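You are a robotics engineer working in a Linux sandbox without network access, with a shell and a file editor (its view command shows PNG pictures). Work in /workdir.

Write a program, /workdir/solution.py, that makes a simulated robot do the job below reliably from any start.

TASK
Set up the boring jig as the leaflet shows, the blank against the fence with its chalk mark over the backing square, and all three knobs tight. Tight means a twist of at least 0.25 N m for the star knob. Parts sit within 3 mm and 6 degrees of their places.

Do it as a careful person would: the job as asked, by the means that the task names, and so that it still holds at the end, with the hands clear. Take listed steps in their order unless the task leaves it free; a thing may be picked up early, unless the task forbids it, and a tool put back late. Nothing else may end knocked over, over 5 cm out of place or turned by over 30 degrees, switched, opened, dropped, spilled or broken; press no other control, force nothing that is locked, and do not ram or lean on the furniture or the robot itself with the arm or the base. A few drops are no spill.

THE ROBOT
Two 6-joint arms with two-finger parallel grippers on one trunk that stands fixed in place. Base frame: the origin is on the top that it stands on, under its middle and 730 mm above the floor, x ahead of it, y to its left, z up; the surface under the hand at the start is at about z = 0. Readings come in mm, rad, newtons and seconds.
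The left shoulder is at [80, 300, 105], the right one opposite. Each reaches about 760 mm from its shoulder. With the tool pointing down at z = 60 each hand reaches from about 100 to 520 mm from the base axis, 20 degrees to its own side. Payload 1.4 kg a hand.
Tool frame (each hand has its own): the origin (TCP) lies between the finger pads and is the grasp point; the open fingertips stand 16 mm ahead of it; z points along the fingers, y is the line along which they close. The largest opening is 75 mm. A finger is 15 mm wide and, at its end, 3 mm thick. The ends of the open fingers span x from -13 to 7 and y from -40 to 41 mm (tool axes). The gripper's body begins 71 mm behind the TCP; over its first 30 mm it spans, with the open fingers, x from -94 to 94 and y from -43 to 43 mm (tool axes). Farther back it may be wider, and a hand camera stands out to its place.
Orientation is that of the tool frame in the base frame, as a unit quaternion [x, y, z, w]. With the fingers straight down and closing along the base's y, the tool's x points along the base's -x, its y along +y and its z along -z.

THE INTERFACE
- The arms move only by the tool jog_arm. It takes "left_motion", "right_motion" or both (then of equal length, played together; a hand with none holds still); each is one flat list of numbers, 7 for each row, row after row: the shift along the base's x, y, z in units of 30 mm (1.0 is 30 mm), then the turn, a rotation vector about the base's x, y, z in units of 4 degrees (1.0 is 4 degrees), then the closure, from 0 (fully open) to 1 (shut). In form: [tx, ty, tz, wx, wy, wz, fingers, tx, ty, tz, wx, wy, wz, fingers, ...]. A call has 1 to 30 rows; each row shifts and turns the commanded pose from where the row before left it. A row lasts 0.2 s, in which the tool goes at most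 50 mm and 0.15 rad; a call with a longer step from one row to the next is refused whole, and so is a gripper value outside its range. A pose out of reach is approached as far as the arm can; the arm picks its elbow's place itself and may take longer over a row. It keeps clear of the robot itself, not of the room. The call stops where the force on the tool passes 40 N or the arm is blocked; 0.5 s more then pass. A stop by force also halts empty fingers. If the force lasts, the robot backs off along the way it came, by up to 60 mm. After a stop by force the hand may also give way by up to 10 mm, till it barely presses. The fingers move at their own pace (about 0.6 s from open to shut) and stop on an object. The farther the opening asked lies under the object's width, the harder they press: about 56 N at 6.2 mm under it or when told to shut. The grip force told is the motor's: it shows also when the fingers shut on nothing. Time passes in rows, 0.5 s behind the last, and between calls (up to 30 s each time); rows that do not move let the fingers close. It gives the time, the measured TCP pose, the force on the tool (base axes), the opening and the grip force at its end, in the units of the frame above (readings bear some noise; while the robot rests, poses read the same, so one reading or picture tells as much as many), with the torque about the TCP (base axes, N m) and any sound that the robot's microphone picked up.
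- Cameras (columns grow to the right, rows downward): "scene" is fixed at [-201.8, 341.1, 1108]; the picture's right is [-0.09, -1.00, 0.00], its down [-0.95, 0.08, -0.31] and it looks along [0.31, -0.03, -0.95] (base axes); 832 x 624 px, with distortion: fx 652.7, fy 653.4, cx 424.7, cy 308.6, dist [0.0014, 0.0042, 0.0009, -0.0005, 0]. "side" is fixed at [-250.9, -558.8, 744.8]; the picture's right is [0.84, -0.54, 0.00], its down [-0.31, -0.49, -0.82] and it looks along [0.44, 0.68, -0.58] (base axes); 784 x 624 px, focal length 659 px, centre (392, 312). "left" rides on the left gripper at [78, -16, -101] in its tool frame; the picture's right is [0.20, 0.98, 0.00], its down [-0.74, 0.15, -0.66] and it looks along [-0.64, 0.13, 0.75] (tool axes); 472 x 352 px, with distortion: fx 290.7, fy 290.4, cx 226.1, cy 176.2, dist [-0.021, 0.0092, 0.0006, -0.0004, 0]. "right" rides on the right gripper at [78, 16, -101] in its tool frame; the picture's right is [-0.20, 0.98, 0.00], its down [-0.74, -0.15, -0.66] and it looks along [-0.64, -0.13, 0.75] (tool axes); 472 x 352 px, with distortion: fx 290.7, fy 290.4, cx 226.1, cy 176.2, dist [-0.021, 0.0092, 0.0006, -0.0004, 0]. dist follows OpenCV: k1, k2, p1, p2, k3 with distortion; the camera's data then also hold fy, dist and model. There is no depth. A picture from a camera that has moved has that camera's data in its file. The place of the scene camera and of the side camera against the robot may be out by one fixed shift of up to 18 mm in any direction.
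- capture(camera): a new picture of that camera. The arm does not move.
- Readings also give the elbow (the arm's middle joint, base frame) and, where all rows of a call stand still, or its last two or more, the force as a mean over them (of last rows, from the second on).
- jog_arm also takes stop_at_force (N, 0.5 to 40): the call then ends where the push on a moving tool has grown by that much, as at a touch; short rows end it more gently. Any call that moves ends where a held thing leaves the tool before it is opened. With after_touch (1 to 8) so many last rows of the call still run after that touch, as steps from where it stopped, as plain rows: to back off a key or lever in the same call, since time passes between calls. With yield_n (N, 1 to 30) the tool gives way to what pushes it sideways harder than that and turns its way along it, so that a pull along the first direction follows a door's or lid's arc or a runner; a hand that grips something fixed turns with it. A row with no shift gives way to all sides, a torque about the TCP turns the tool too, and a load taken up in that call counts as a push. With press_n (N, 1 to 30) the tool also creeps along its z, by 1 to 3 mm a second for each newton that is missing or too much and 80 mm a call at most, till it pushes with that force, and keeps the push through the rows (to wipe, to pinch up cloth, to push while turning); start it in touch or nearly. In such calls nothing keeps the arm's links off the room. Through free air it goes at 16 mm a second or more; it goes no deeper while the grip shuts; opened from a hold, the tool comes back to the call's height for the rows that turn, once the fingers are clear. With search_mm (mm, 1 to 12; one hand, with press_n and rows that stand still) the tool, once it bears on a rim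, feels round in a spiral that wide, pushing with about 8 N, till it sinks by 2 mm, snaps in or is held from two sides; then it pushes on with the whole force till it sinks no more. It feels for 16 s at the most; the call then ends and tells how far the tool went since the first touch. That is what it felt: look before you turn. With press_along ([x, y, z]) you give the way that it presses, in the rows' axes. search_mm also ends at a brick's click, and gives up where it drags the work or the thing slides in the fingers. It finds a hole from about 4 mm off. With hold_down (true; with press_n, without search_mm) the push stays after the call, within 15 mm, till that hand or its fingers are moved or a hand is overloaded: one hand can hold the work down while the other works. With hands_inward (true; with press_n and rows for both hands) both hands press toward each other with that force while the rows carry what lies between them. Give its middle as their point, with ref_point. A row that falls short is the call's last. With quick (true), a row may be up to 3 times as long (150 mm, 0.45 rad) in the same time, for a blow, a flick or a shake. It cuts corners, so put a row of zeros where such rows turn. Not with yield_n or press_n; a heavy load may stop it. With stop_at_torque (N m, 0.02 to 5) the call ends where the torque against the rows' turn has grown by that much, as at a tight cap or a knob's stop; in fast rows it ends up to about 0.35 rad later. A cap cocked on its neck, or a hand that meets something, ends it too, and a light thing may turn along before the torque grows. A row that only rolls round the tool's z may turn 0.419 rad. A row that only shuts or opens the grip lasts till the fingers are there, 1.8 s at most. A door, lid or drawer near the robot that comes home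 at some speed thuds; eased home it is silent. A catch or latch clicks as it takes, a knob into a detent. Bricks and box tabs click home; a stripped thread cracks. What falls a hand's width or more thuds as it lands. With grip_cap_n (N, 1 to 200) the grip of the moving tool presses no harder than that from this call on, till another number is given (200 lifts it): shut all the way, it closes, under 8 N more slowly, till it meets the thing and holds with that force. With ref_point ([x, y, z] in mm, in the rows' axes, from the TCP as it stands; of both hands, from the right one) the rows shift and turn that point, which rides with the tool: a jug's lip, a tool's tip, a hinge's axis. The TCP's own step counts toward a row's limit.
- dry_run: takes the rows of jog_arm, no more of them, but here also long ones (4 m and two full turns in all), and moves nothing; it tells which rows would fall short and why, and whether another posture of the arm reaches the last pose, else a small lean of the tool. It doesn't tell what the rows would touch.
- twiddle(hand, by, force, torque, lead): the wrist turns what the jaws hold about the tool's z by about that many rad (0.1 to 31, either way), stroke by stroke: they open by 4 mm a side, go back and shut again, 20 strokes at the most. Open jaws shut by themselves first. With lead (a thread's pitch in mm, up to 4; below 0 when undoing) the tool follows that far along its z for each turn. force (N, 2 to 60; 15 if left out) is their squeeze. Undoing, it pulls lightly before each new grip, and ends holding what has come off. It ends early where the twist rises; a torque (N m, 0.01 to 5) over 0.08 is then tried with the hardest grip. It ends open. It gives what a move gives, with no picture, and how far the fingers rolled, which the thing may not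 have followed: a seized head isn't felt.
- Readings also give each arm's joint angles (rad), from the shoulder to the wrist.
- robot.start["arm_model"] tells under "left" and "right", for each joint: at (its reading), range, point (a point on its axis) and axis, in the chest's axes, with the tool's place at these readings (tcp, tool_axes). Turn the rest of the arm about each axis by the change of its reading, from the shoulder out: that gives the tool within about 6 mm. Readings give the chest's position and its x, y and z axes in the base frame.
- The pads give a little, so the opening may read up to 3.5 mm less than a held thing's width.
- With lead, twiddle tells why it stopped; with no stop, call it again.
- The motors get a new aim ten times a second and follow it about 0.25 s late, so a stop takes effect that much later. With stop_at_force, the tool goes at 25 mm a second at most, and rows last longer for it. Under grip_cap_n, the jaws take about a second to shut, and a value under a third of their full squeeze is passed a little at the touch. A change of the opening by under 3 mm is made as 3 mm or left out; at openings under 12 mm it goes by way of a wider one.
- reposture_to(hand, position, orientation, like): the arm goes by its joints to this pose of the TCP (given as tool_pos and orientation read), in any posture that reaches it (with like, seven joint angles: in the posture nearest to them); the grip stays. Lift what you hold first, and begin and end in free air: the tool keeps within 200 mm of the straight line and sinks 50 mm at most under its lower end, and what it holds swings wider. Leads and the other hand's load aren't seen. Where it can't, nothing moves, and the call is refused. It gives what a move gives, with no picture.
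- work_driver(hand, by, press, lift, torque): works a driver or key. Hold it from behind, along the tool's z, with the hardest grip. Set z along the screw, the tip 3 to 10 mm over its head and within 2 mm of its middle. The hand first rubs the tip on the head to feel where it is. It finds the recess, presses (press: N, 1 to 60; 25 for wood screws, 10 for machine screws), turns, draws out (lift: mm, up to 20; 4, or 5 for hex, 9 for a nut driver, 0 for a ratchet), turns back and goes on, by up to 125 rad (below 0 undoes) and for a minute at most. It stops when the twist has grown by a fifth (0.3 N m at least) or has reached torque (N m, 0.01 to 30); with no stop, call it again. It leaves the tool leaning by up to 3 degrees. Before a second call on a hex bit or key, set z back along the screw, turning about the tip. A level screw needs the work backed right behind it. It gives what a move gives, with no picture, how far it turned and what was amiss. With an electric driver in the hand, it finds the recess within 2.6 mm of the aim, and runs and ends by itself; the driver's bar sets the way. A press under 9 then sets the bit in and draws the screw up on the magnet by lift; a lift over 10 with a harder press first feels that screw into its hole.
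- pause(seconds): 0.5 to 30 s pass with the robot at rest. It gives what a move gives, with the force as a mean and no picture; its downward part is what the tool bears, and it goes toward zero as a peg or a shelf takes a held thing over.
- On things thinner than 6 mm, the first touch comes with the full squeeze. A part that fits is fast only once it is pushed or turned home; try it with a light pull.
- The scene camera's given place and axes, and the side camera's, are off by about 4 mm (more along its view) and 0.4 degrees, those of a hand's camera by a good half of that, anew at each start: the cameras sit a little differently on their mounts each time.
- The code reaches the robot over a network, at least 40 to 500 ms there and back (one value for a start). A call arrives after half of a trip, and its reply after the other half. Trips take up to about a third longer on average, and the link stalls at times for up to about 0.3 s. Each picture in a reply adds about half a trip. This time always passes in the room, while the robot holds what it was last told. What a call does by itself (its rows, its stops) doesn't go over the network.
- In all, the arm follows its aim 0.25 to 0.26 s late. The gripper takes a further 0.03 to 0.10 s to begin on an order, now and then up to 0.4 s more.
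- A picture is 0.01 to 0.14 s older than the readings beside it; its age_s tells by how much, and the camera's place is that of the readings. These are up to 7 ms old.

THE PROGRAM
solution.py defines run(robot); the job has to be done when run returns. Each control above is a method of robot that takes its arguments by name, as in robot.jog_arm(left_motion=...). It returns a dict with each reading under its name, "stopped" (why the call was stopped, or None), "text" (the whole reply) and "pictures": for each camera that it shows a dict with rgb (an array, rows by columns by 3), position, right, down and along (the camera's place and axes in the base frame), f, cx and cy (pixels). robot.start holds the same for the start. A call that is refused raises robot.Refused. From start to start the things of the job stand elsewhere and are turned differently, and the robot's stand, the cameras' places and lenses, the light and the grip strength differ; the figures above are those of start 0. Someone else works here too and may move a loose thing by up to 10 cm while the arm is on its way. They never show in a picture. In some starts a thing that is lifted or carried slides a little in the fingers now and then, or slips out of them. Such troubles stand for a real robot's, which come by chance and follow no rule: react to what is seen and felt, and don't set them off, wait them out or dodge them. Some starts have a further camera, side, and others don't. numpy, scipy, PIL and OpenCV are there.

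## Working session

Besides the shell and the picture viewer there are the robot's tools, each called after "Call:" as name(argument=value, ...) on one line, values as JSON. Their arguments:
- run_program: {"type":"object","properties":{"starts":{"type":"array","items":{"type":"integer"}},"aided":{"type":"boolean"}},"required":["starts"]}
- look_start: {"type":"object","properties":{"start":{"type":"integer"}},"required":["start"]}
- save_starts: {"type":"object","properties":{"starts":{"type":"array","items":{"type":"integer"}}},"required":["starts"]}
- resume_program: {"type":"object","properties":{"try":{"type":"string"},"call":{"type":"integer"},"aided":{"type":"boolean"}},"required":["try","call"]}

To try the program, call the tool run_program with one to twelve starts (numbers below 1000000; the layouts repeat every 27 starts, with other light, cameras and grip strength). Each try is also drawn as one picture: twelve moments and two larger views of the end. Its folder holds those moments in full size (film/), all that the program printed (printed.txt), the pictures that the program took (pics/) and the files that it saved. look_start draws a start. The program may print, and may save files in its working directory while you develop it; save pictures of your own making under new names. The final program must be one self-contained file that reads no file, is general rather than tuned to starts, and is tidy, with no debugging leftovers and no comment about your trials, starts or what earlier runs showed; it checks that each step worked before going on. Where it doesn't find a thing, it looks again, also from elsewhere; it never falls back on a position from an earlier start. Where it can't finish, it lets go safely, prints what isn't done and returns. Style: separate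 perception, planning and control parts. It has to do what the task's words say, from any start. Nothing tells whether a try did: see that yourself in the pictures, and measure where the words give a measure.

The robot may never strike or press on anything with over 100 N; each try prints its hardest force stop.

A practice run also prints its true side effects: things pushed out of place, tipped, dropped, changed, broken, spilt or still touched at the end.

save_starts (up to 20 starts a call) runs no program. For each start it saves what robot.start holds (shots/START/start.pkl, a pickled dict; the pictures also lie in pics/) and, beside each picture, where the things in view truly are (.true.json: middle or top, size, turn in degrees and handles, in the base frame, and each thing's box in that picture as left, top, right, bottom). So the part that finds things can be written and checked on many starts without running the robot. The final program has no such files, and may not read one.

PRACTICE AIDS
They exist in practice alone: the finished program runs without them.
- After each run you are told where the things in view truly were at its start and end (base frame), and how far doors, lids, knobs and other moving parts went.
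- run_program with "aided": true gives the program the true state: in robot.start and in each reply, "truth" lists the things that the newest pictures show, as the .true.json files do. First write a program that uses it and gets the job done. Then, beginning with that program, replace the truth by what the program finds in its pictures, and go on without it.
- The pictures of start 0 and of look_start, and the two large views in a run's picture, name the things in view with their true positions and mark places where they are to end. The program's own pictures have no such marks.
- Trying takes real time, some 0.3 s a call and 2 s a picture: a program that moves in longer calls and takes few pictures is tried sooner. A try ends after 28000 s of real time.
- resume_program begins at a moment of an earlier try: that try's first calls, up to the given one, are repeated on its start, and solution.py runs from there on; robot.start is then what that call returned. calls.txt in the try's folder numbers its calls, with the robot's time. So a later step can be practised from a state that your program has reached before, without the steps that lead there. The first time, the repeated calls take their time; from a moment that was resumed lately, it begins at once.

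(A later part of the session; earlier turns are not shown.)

View /workdir/v/a.png

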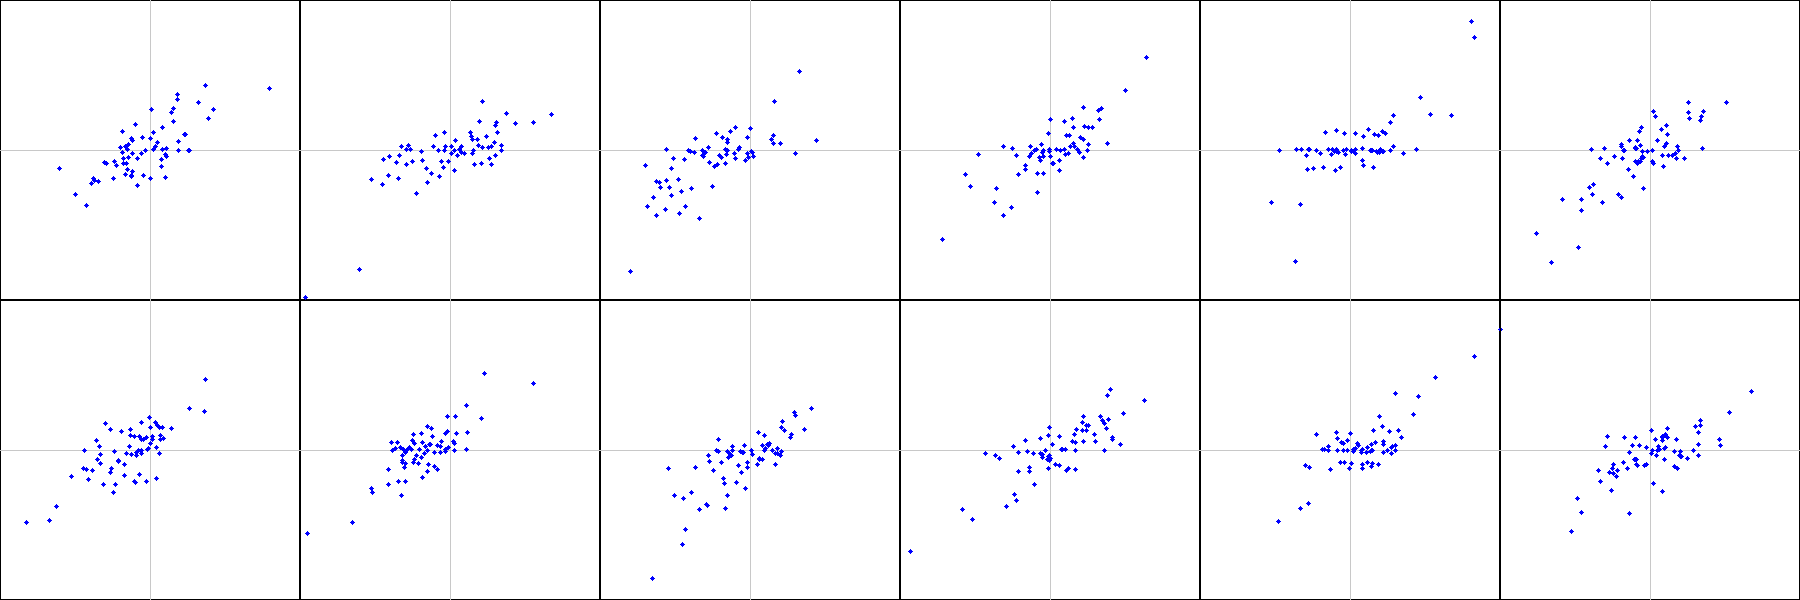

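```bash
cd /workdir; wc -l src/*.py; cat src/0_head.py src/1_geometry.py src/2_robot.py
```

```text
   13 src/0_head.py
  138 src/1_geometry.py
  104 src/2_robot.py
  162 src/3_things.py
  166 src/4_vision.py
  188 src/5_search.py
  108 src/6_calibration.py
  207 src/7_eyes.py
  324 src/8_planning.py
  100 src/9_arm.py
 1510 total
"""Sets up the boring jig as its leaflet shows.

Lengths are in mm and poses are 4 x 4 matrices in the robot's base frame. The file has five parts:
geometry, models (of the robot and of the things), perception, planning and control.
"""
import itertools
from dataclasses import dataclass, field

import cv2
import numpy as np
from scipy.optimize import least_squares
from scipy.spatial import ConvexHull
from scipy.spatial.transform import Rotation
# ======================================================================================
# Geometry
# ======================================================================================

DEG = np.pi / 180
UP = np.array([0., 0., 1.])


def rot_x(angle):
    c, s = np.cos(angle), np.sin(angle)
    return np.array([[1, 0, 0], [0, c, -s], [0, s, c]])


def rot_y(angle):
    c, s = np.cos(angle), np.sin(angle)
    return np.array([[c, 0, s], [0, 1, 0], [-s, 0, c]])


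def rot_z(angle):
    c, s = np.cos(angle), np.sin(angle)
    return np.array([[c, -s, 0], [s, c, 0], [0, 0, 1]])


def turn(vector):
    """The rotation matrix of a rotation vector."""
    return Rotation.from_rotvec(vector).as_matrix()


def turn_of(R):
    """The rotation vector of a rotation matrix."""
    return Rotation.from_matrix(R).as_rotvec()


def pose(R=None, at=(0, 0, 0)):
    T = np.eye(4)
    if R is not None:
        T[:3, :3] = R
    T[:3, 3] = at
    return T


def inverse(T):
    return pose(T[:3, :3].T, -T[:3, :3].T @ T[:3, 3])


def apply(T, points):
    return np.asarray(points) @ T[:3, :3].T + T[:3, 3]


def shifted(T, shift):
    return pose(T[:3, :3], T[:3, 3] + shift)


def nudged(T, step):
    """T turned about its own origin by step[:3], then shifted by step[3:], both in the outer axes."""
    return pose(turn(step[:3]) @ T[:3, :3], T[:3, 3] + step[3:])


def difference(T, origin):
    """The step that nudges origin into T."""
    return np.r_[turn_of(T[:3, :3] @ origin[:3, :3].T), T[:3, 3] - origin[:3, 3]]


def distance(A, B):
    return np.linalg.norm(A[:3, 3] - B[:3, 3])


def unit(vector):
    return vector / (np.linalg.norm(vector, axis=-1, keepdims=True) + 1e-12)


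def angle_between(a, b):
    return np.arccos(np.clip(unit(a) @ unit(b), -1, 1))


def aligning(a, b):
    """The least rotation that takes direction a to direction b."""
    return turn(unit(np.cross(a, b)) * angle_between(a, b))


def rectangle(length, width, at=(0, 0)):
    return np.array([(-1, -1), (1, -1), (1, 1), (-1, 1)]) * (length / 2, width / 2) + at


def circle(radius, at=(0, 0), sides=24):
    angles = np.arange(sides) * 2 * np.pi / sides
    return np.c_[np.cos(angles), np.sin(angles)] * radius + at


def raised(outline, z):
    return np.c_[outline, np.full(len(outline), z)]


class Solid:
    """A convex body, kept as its corners and the planes of its faces."""

    def __init__(self, corners, planes=None):
        self.corners = np.asarray(corners, float)
        if planes is None:
            planes = np.unique(ConvexHull(self.corners).equations.round(5), axis=0)
        self.planes = planes
        self.low, self.high = self.corners.min(0), self.corners.max(0)

    @classmethod
    def prism(cls, outline, bottom, top):
        return cls(np.vstack([raised(outline, bottom), raised(outline, top)]))

    @classmethod
    def box(cls, xs, ys, zs):
        return cls(list(itertools.product(xs, ys, zs)))

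    def moved(self, T):
        normals = self.planes[:, :3] @ T[:3, :3].T
        return Solid(apply(T, self.corners), np.c_[normals, self.planes[:, 3] - normals @ T[:3, 3]])

    def gap(self, points):
        """A lower bound of each point's distance from the body; negative inside."""
        return (points @ self.planes[:, :3].T + self.planes[:, 3]).max(-1)

    def hides(self, eye, points, skin=0.4):
        """Whether the sight line from the eye to each point passes through the body, less a thin skin."""
        start = self.planes[:, :3] @ eye + self.planes[:, 3] + skin
        rate = (points - eye) @ self.planes[:, :3].T
        crossing = -start / np.where(np.abs(rate) < 1e-9, 1e-9, rate)
        enter = np.where(rate < 0, crossing, 0).max(1)
        leave = np.where(rate >= 0, crossing, 1).min(1)
        return np.maximum(enter, 0) < np.minimum(leave, 1)

    def surface(self, spacing):
        """Points spread over the body's faces."""
        points = []
        for a, b, c in self.corners[ConvexHull(self.corners).simplices]:
            n = int(max(np.linalg.norm([b - a, c - a, c - b], axis=1)) / spacing * 2) + 1
            i, j = np.triu_indices(n + 1)
            points.append(a + np.outer(i, b - a) / n + np.outer(n - j, c - a) / n)
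        points = np.vstack(points)
        keep = np.unique(np.round(points / spacing), axis=0, return_index=True)[1]
        return np.vstack([self.corners, points[keep]])
# ======================================================================================
# Models: the robot
# ======================================================================================

SIDES = {"left": 1, "right": -1}
JOINT_LOW = np.array([-2.583, -1.535, 0.035, -1.535, 0.035, -2.059])
JOINT_HIGH = np.array([3.019, 2.059, 3.054, 1.535, 3.106, 2.059])
UPPER_ARM, FOREARM, WRIST, FLANGE = 264, np.array([-60, 0, 245]), 74, np.array([44, 0, 166.3])
FULL_OPENING = 75.0
TOOL_DOWN = np.diag([-1., 1., -1.])


def shoulder(sign):
    return np.array([60., 300. * sign, 105.])


def link_frames(q, sign):
    """The frames of an arm's six links and, last, of its tool."""
    steps = (pose(rot_z(-sign * q[0]), shoulder(sign)), pose(rot_y(q[1]), (20, 0, 0)),
             pose(rot_y(q[2]), (0, 0, UPPER_ARM)), pose(rot_y(q[3]), FOREARM),
             pose(rot_x(-sign * (q[4] - np.pi / 2)), (0, 0, WRIST)), pose(rot_z(-sign * q[5])),
             pose(at=FLANGE))
    return list(itertools.accumulate(steps, np.matmul))


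def solve_joints(T, sign):
    """The joint angles that put the tool at T with the elbow up, or None."""
    R = T[:3, :3]
    wrist = T[:3, 3] - R @ FLANGE - shoulder(sign)
    swing = np.arctan2(wrist[1], wrist[0])
    local = rot_z(-swing) @ R
    pitch = np.arctan2(local[0, 2], local[2, 2]) % (2 * np.pi)
    lean = -np.arcsin(np.clip(local[1, 2], -1, 1))
    rest = rot_x(-lean) @ rot_y(-pitch) @ local
    out = np.hypot(wrist[0], wrist[1]) - 20 - WRIST * np.sin(pitch)
    height = wrist[2] - WRIST * np.cos(pitch)
    forearm = np.hypot(FOREARM[0], FOREARM[2])
    cosine = (out ** 2 + height ** 2 - UPPER_ARM ** 2 - forearm ** 2) / (2 * UPPER_ARM * forearm)
    if abs(cosine) >= 1:
        return None
    bend = np.arccos(cosine)
    lift = np.arctan2(out, height) - np.arctan2(forearm * np.sin(bend), UPPER_ARM + forearm * cosine)
    elbow = bend + np.arctan2(-FOREARM[0], FOREARM[2])
    roll = np.arctan2(rest[1, 0], rest[0, 0])
    return np.array([-sign * swing, lift, elbow, pitch - lift - elbow, np.pi / 2 - sign * lean, -sign * roll])


def joint_room(q):
    """How far the joints are from their nearest limit."""
    return -1. if q is None else min((q - JOINT_LOW).min(), (JOINT_HIGH - q).min())


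def finger_section(z, back, thick_front, thick_back):
    return [(7, 0, z), (7, thick_front, z), (back, 0, z), (back, thick_back, z)]


FINGER_SECTIONS = (finger_section(16.4, -5.6, 2.7, 2.2), finger_section(-11.2, -28.5, 7.5, 3.5),
                   finger_section(-50.7, -63, 24, 8), finger_section(-72, -85, 24, 10))
FINGER_PIECES = {
    side: [Solid(np.array(a + b) * (1, side, 1)) for a, b in zip(FINGER_SECTIONS, FINGER_SECTIONS[1:])]
    for side in (1, -1)}
FINGER_POINTS = np.vstack([piece.surface(step) for piece, step in zip(FINGER_PIECES[1], (4, 7, 12))])
PALM = Solid.box((-94, 9), (-62, 62), (-101, -66))
PALM_POINTS = PALM.surface(20)


def finger_solids(opening):
    return [piece.moved(pose(at=(0, side * opening / 2, 0))) for side in (1, -1) for piece in FINGER_PIECES[side]]


def finger_points(opening):
    points = FINGER_POINTS + (0, opening / 2, 0)
    return np.vstack([points, points * (1, -1, 1)])


def balls(a, b, radius):
    count = int(np.linalg.norm(np.subtract(b, a)) / (0.7 * radius)) + 2
    return np.c_[np.linspace(a, b, count), np.full(count, radius)]


def link_balls(sign):
    """Balls (x, y, z, radius) that cover the links and the hand's camera, by the index of their frame."""
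    camera = (88, -16 * sign, -120)
    return {1: balls((0, 0, 60), (0, 0, UPPER_ARM), 42),
            2: np.vstack([balls((0, 0, 0), (-60, 0, 50), 55), balls((-60, 0, 70), FOREARM, 42)]),
            3: balls((0, 0, 40), (-55, 0, 70), 48),
            6: np.vstack([balls((-44, 0, -166), (-44, 0, -115), 40), balls(camera, camera, 26),
                          balls(camera, (-20, 0, -130), 14)])}


LINK_BALLS = {sign: link_balls(sign) for sign in SIDES.values()}


def arm_balls(frames, sign):
    """The balls of an arm whose links lie at the given frames."""
    return np.vstack([np.c_[apply(frames[i], b[:, :3]), b[:, 3]] for i, b in LINK_BALLS[sign].items()])


MAST = [Solid.prism(circle(53, sides=12), 0, 60), Solid.prism(circle(42, sides=12), 60, 115),
        Solid(np.vstack([raised(circle(26, (-5, 0), 8), 115), raised(circle(26, (-162, 0), 8), 556)])),
        Solid.prism(circle(26, (-162, 0), 8), 556, 700), Solid.box((-165, -85), (-68, 68), (640, 735))]
ARM_FEET = {sign: [Solid.prism(circle(45, shoulder(sign)[:2], 12), 0, 150),
                   Solid.prism(rectangle(76, 204, shoulder(sign)[:2]), 0, 8)] for sign in SIDES.values()}
STAND = MAST + ARM_FEET[1] + ARM_FEET[-1]
```

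```bash
cd /workdir; cat src/3_things.py src/4_vision.py
```

```text
# ======================================================================================
# Models: the jig and its parts
# ======================================================================================

def line_edges(a, b, spacing=1.5):
    """Samples (point, direction) along a straight edge."""
    a, b = np.asarray(a, float), np.asarray(b, float)
    count = max(1, round(np.linalg.norm(b - a) / spacing))
    along = (np.arange(count)[:, None] + 0.5) / count
    return np.hstack([a + along * (b - a), np.tile(unit(b - a), (count, 1))])


def loop_edges(outline, z):
    points = raised(outline, z)
    return np.vstack([line_edges(a, b) for a, b in zip(points, np.roll(points, -1, 0))])


class Shape:
    """A rigid shape: prisms along z, with marks on them whose edges show in a picture."""

    def __init__(self, prisms, marks=(), solids=None):
        self.prisms = prisms
        self.solids = solids or [Solid.prism(*prism) for prism in prisms]
        rims = [loop_edges(outline, z) for outline, *heights in prisms for z in heights]
        self.fixed_edges = np.vstack(rims + list(marks))
        self.corners = np.vstack([solid.corners for solid in self.solids] or [self.fixed_edges[:, :3]])
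        self.radius = np.linalg.norm(self.corners, axis=1).max()

    def edges(self, eye):
        """Edge samples for an eye given in the shape's frame, with the upright edges of its contour."""
        found = [self.fixed_edges]
        for outline, bottom, top in self.prisms:
            sides, sight = np.roll(outline, -1, 0) - outline, eye[:2] - outline
            facing = sides[:, 1] * sight[:, 0] > sides[:, 0] * sight[:, 1]
            shown = np.ones(4, bool) if len(outline) == 4 else facing != np.roll(facing, 1)
            found += [line_edges((*p, bottom), (*p, top)) for p in outline[shown]]
        return np.vstack(found)


def block(length, width, height, marks=()):
    return Shape([(rectangle(length, width), -height / 2, height / 2)], marks)


def bore(radius, height, at=(0, 0)):
    return [loop_edges(circle(radius, at), z) for z in (-height / 2, height / 2)]


def star_knob():
    angles = np.arange(60) * 6 * DEG
    lobes = np.abs(np.cos(3 * angles)) ** 2.14
    outline = np.c_[np.cos(angles), np.sin(angles)] * (15 + 6 * lobes)[:, None]
    arms = [outline[(np.r_[-3:4, 27:34] + 10 * k) % 60] for k in range(3)]
    hub = (circle(10), -12, 0)
    solids = [Solid.prism(part, 0, 12) for part in arms + [circle(15)]] + [Solid.prism(*hub)]
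    return Shape([(outline, 0, 12), hub], bore(4.2, 24) + bore(6.1, 24), solids)


BASE_HEIGHT = 36
POCKET, HEEL_POCKET, CLAMP_STUD = (-30, 10), (35, -69), (35, -35)
FENCE_STUDS = ((-115, 53.4), (115, 53.4))
INNER_HOLES, OUTER_HOLES = ((-70.7, 10), (80.7, 10)), ((-105, 10), (115, 10))
STUD_TOPS = {FENCE_STUDS[0]: 45, FENCE_STUDS[1]: 45, CLAMP_STUD: 43}
MARK_OFFSET = -35.9


def jig_base():
    """The base; its frame lies on its top, with the fence's side toward +y."""
    a, b, c = 25.6, 13, 43
    half = np.array([(-a, -a), (-b, -a), (-b, -c), (b, -c), (b, -a), (a, -a)])
    recesses = [np.vstack([half, -half]) + POCKET, rectangle(37.3, 25.4, HEEL_POCKET)]
    recesses += [circle(5.8, hole) for hole in INNER_HOLES + OUTER_HOLES]
    studs = [(circle(4, stud, 16), 0, top) for stud, top in STUD_TOPS.items()]
    return Shape([(rectangle(300, 180), -BASE_HEIGHT, 0)] + studs, [loop_edges(r, 0) for r in recesses])


@dataclass(eq=False)
class Kind:
    """A kind of thing.

    colour: warmth, tint and lightness (see log_colour), each less that of the bench top.
    folds: how many turns about z leave it looking the same (0 for a round thing).
    rests: its usual resting poses on a flat top, as (rotation, height of its origin).
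    """
    name: str
    shape: Shape
    colour: tuple
    folds: int
    rests: list = field(default_factory=list)

    def __post_init__(self):
        self.rests = [(R, -(self.shape.corners @ R[2]).min()) for R in [np.eye(3)] + self.rests]
        self.points = np.vstack([solid.surface(8) for solid in self.shape.solids if self.shape.radius < 145]
                                or [self.shape.corners])


BASE = Kind("base", jig_base(), (.29, -.09, .12), 1)
SQUARE = Kind("backing square", block(50, 50, 12), (.46, -.06, -.17), 4)
FENCE = Kind("fence", block(280, 40, 30, bore(4.5, 30, (-115, 0)) + bore(4.5, 30, (115, 0))), (.45, -.05, .03), 2)
WASHER = Kind("washer", Shape([(circle(12), -1.5, 1.5)], bore(4.5, 3)), (-.02, .03, -.1), 0)
KNOB = Kind("star knob", star_knob(), (0, .04, -1.15), 6, [rot_x(50 * DEG), rot_x(90 * DEG), rot_x(180 * DEG)])
PIN = Kind("stop pin", Shape([(circle(10), -4, 18), (circle(5), -18, -4)]), (-.8, .1, -.4), 0,
           [rot_x(90 * DEG), rot_x(180 * DEG)])
HEEL = Kind("heel block", block(36, 24, 26), (.21, -.07, .25), 2)
BLANK = Kind("blank", block(130, 46, 22, [loop_edges(circle(r, (MARK_OFFSET, 0), 36), 11) for r in (17.9, 20.1)]),
             (.27, .11, -.55), 1)
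BAR = Kind("clamp bar", block(94, 28, 14, bore(4.5, 14)), (.85, .8, -.68), 2)
BOARD = Kind("knob board", block(160, 124, 15), (.23, .01, -.65), 2)
HOLDER = Kind("pin holder", block(90, 40, 20), (.24, .02, -.5), 2)
LEAFLET = Kind("leaflet", block(420, 300, 2, [loop_edges(rectangle(114, 68, (126, -105)), 1)]), (-.05, .01, .35), 1,
               [rot_x(60 * DEG)])
LEAFLET_FOOT, BOARD_TOP, COLLAR_TOP = 7, 15, 23
BENCH_BEHIND, BENCH_LEFT, BENCH_FRONT = 470, 535, 355


@dataclass(eq=False)
class Thing:
    """A thing in the room. Once it is fitted to the jig, seat is its pose in the base's frame."""
    kind: Kind
    T: np.ndarray
    merit: float = 1.
    seat: np.ndarray = None

    def solids(self):
        return [solid.moved(self.T) for solid in self.kind.shape.solids]


class World:
    """What is known of the bench."""

    def __init__(self):
        self.base = None
        self.things = []
        self.walls = []

    def set_base(self, T):
        if self.base is None:
            self.base = Thing(BASE, T)
            self.things.append(self.base)
            x, y = T[:2, 3] + (BENCH_BEHIND, BENCH_LEFT)
            self.walls = [Solid.box((x, x + 300), (-1500, 1500), (0, 1500)),
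                          Solid.box((-1000, 1500), (y, y + 300), (0, 1500))]
        self.base.T = T
        for thing in self.things:
            if thing.seat is not None:
                thing.T = T @ thing.seat

    def loose(self, kind):
        return [thing for thing in self.things if thing.kind is kind and thing.seat is None]

    def forget(self, thing):
        if thing in self.things:
            self.things.remove(thing)

    def solids(self, *left_out):
        return [solid for thing in self.things if thing not in left_out for solid in thing.solids()]

    def floors(self, point, reach=0):
        """The heights of the flat tops at or near a point, the bench last."""
        tops = [thing.T[2, 3] + (0 if thing is self.base else BOARD_TOP / 2) for thing in self.things
                if thing.kind in (BASE, BOARD)
                and thing.solids()[0].gap(np.r_[point[:2], 8]) < reach]
        return tops + [0.]
# ======================================================================================
# Perception: pictures and shape fitting
# ======================================================================================

def camera_pose(picture):
    """The camera's pose as the robot reports it."""
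    axes = np.array([picture["right"], picture["down"], picture["along"]]).T
    return pose(Rotation.from_matrix(axes).as_matrix(), picture["position"])


class View:
    """A picture with its camera's pose and a mask of what the robot hides in it."""

    def __init__(self, picture, T):
        self.rgb = picture["rgb"]
        self.focal = np.array([picture["f"], picture.get("fy", picture["f"])])
        self.centre = np.array([picture["cx"], picture["cy"]])
        self.lens = picture.get("dist", np.zeros(5))
        self.T = T
        self.tone = cv2.GaussianBlur(np.sqrt(self.rgb.astype(np.float32) / 255), (0, 0), 0.7)
        self.hidden = np.zeros(self.rgb.shape[:2], np.uint8)
        self.bench_colour = np.zeros(3)

    @property
    def eye(self):
        return self.T[:3, 3]

    def depth(self, points):
        return (points - self.eye) @ self.T[:3, 2]

    def scale(self, point):
        """Pixels per mm at a point."""
        return self.focal[0] / max(self.depth(point), 20)

    def pixels(self, points):
        local = (points - self.eye) @ self.T[:3, :3]
        x, y = np.moveaxis(local[..., :2] / np.maximum(local[..., 2:], 1), -1, 0)
        x, y = np.clip(x, -4, 4), np.clip(y, -4, 4)
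        k1, k2, p1, p2 = self.lens[:4]
        r2 = np.minimum(x * x + y * y, 2)
        radial = 1 + k1 * r2 + k2 * r2 * r2
        bent = np.stack([x * radial + 2 * p1 * x * y + p2 * (r2 + 2 * x * x),
                         y * radial + p1 * (r2 + 2 * y * y) + 2 * p2 * x * y], -1)
        return bent * self.focal + self.centre

    def point_at(self, uv, z):
        """The point at height z that shows at pixel uv."""
        aim = np.array(uv, float)
        for _ in range(3):
            ray = self.T[:3, :3] @ np.r_[(aim - self.centre) / self.focal, 1]
            aim += uv - self.pixels(self.eye + 100 * ray)
        return self.eye + ray * (z - self.eye[2]) / min(ray[2], -1e-3)

    def shows(self, uv):
        """Whether the pixels lie in the picture and are not hidden by the robot."""
        rows, columns = self.hidden.shape
        u, v = np.round(uv[..., 0]).astype(int), np.round(uv[..., 1]).astype(int)
        inside = (u >= 2) & (v >= 2) & (u < columns - 2) & (v < rows - 2)
        return inside & (self.hidden[np.clip(v, 0, rows - 1), np.clip(u, 0, columns - 1)] == 0)

    def paint(self, image, points, grow=0, origin=(0, 0)):
        """Marks the outline of a convex set of points in an image, grown by some pixels."""
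        points = points[self.depth(points) > 5]
        if len(points) > 2:
            hull = cv2.convexHull(np.round((self.pixels(points) - origin) * 8).astype(np.int32))
            cv2.fillConvexPoly(image, hull, 1, shift=3)
            if grow >= 1:
                cv2.polylines(image, [hull], True, 1, 2 * round(grow), shift=3)

    def hide_solids(self, solids, margin):
        for solid in solids:
            self.paint(self.hidden, solid.corners, margin * self.scale(solid.corners.mean(0)))

    def hide_balls(self, spheres, margin):
        for *centre, radius in spheres:
            centre = np.array(centre)
            if self.depth(centre) > radius + 20:
                u, v = self.pixels(centre)
                cv2.circle(self.hidden, (round(u), round(v)), round((radius + margin) * self.scale(centre)), 1, -1)


def sample(image, uv):
    uv = uv.astype(np.float32)
    return cv2.remap(image, uv[..., 0], uv[..., 1], cv2.INTER_LINEAR, borderMode=cv2.BORDER_REPLICATE)


def visible_edges(view, shape, T, others=(), spacing=3.0):
    """The shape's edge samples that the view shows: points in the shape, pixels and pixel normals."""
    eye = apply(inverse(T), view.eye)
    edges = shape.edges(eye)
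    edges = edges[::max(1, round(spacing / (1.5 * view.scale(T[:3, 3]))))]
    points = apply(T, edges[:, :3])
    uv = view.pixels(points)
    keep = view.shows(uv) & (view.depth(points) > 20)
    edges, points, uv = edges[keep], points[keep], uv[keep]
    keep = np.ones(len(edges), bool)
    for solid in shape.solids:
        keep &= ~solid.hides(eye, edges[:, :3])
    for solid in others:
        keep &= ~solid.hides(view.eye, points)
    edges, points, uv = edges[keep], points[keep], uv[keep]
    along = unit(view.pixels(points + 0.2 * edges[:, 3:] @ T[:3, :3].T) - uv)
    return edges[:, :3], uv, np.c_[along[:, 1], -along[:, 0]]


def nearest_edges(view, uv, normals, reach):
    """For each sample: how far along its normal the picture's likeliest edge lies, and its contrast."""
    offsets = np.arange(-reach - 1, reach + 1.01, 0.5)
    line = uv[:, None] + offsets[:, None] * normals[:, None]
    across = np.c_[-normals[:, 1], normals[:, 0]][:, None]
    profile = sum(sample(view.tone, line + side * across) for side in (-1.2, 0, 1.2)) / 3
    slope = np.linalg.norm(profile[:, 2:] - profile[:, :-2], axis=2)
    inner, offsets = slope[:, 1:-1], offsets[2:-2]
    peaks = (inner >= slope[:, 2:]) & (inner > slope[:, :-2]) & view.shows(line[:, 2:-2])
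    merit = peaks * inner * np.exp(-0.5 * (offsets / (0.7 * reach)) ** 2)
    best, rows = merit.argmax(1), np.arange(len(uv))
    before, peak, after = (slope[rows, best + k] for k in range(3))
    fine = 0.25 * (before - after) / np.minimum(before - 2 * peak + after, -1e-6)
    return offsets[best] + np.clip(fine, -0.5, 0.5), np.where(merit.max(1) > 0, peak, 0)


@dataclass
class Fit:
    """A fitted pose, the share of its edges that the pictures bear out, and the pictures' information on it."""
    T: np.ndarray
    support: float = 0.
    count: int = 0
    information: np.ndarray = field(default_factory=lambda: np.zeros((6, 6)))


def belief(turns, shifts, axes=np.eye(3)):
    """The information matrix of a pose known to so many degrees and mm about and along the given axes."""
    frame = np.kron(np.eye(2), axes)
    return frame @ np.diag(np.r_[np.multiply(turns, DEG), shifts] ** -2.) @ frame.T


def fit_shape(views, shape, T, prior, others=(), reaches=(6, 4, 3, 2, 2), expected=None):
    """Moves the shape from T until its edges lie on those of the pictures; the prior holds it near expected."""
    expected = T if expected is None else expected
    for reach in reaches:
        matches = []
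        for view in views:
            points, uv, normals = visible_edges(view, shape, T, others)
            if len(points):
                offsets, contrast = nearest_edges(view, uv, normals, reach)
                trust = contrast ** 2 / (contrast ** 2 + 0.02 ** 2)
                matches.append((view, points, uv + offsets[:, None] * normals, normals, trust))
        if not matches:
            return Fit(T)
        for _ in range(3):
            slopes, misses, weights = [], [], []
            for view, points, targets, normals, trust in matches:
                world = apply(T, points)
                local = (world - view.eye) @ view.T[:3, :3]
                gain = normals * view.focal / local[:, 2:]
                pull = np.c_[gain, -(gain * local[:, :2]).sum(1) / local[:, 2]] @ view.T[:3, :3].T
                miss = ((targets - view.pixels(world)) * normals).sum(1)
                slopes.append(np.hstack([np.cross(world - T[:3, 3], pull), pull]))
                misses.append(miss)
                weights.append(trust / (1 + (miss / (0.35 * reach)) ** 2) ** 2)
            slopes, misses, weights = np.vstack(slopes), np.concatenate(misses), np.concatenate(weights)
            worth = 4 * weights * min(1, 60 / len(weights))  # neighbouring samples share their errors
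            information = slopes.T @ (slopes * worth[:, None])
            pull = slopes.T @ (worth * misses) - prior @ difference(T, expected)
            T = nudged(T, np.linalg.solve(information + prior, pull))
    return Fit(T, weights.mean(), len(weights), information)
```

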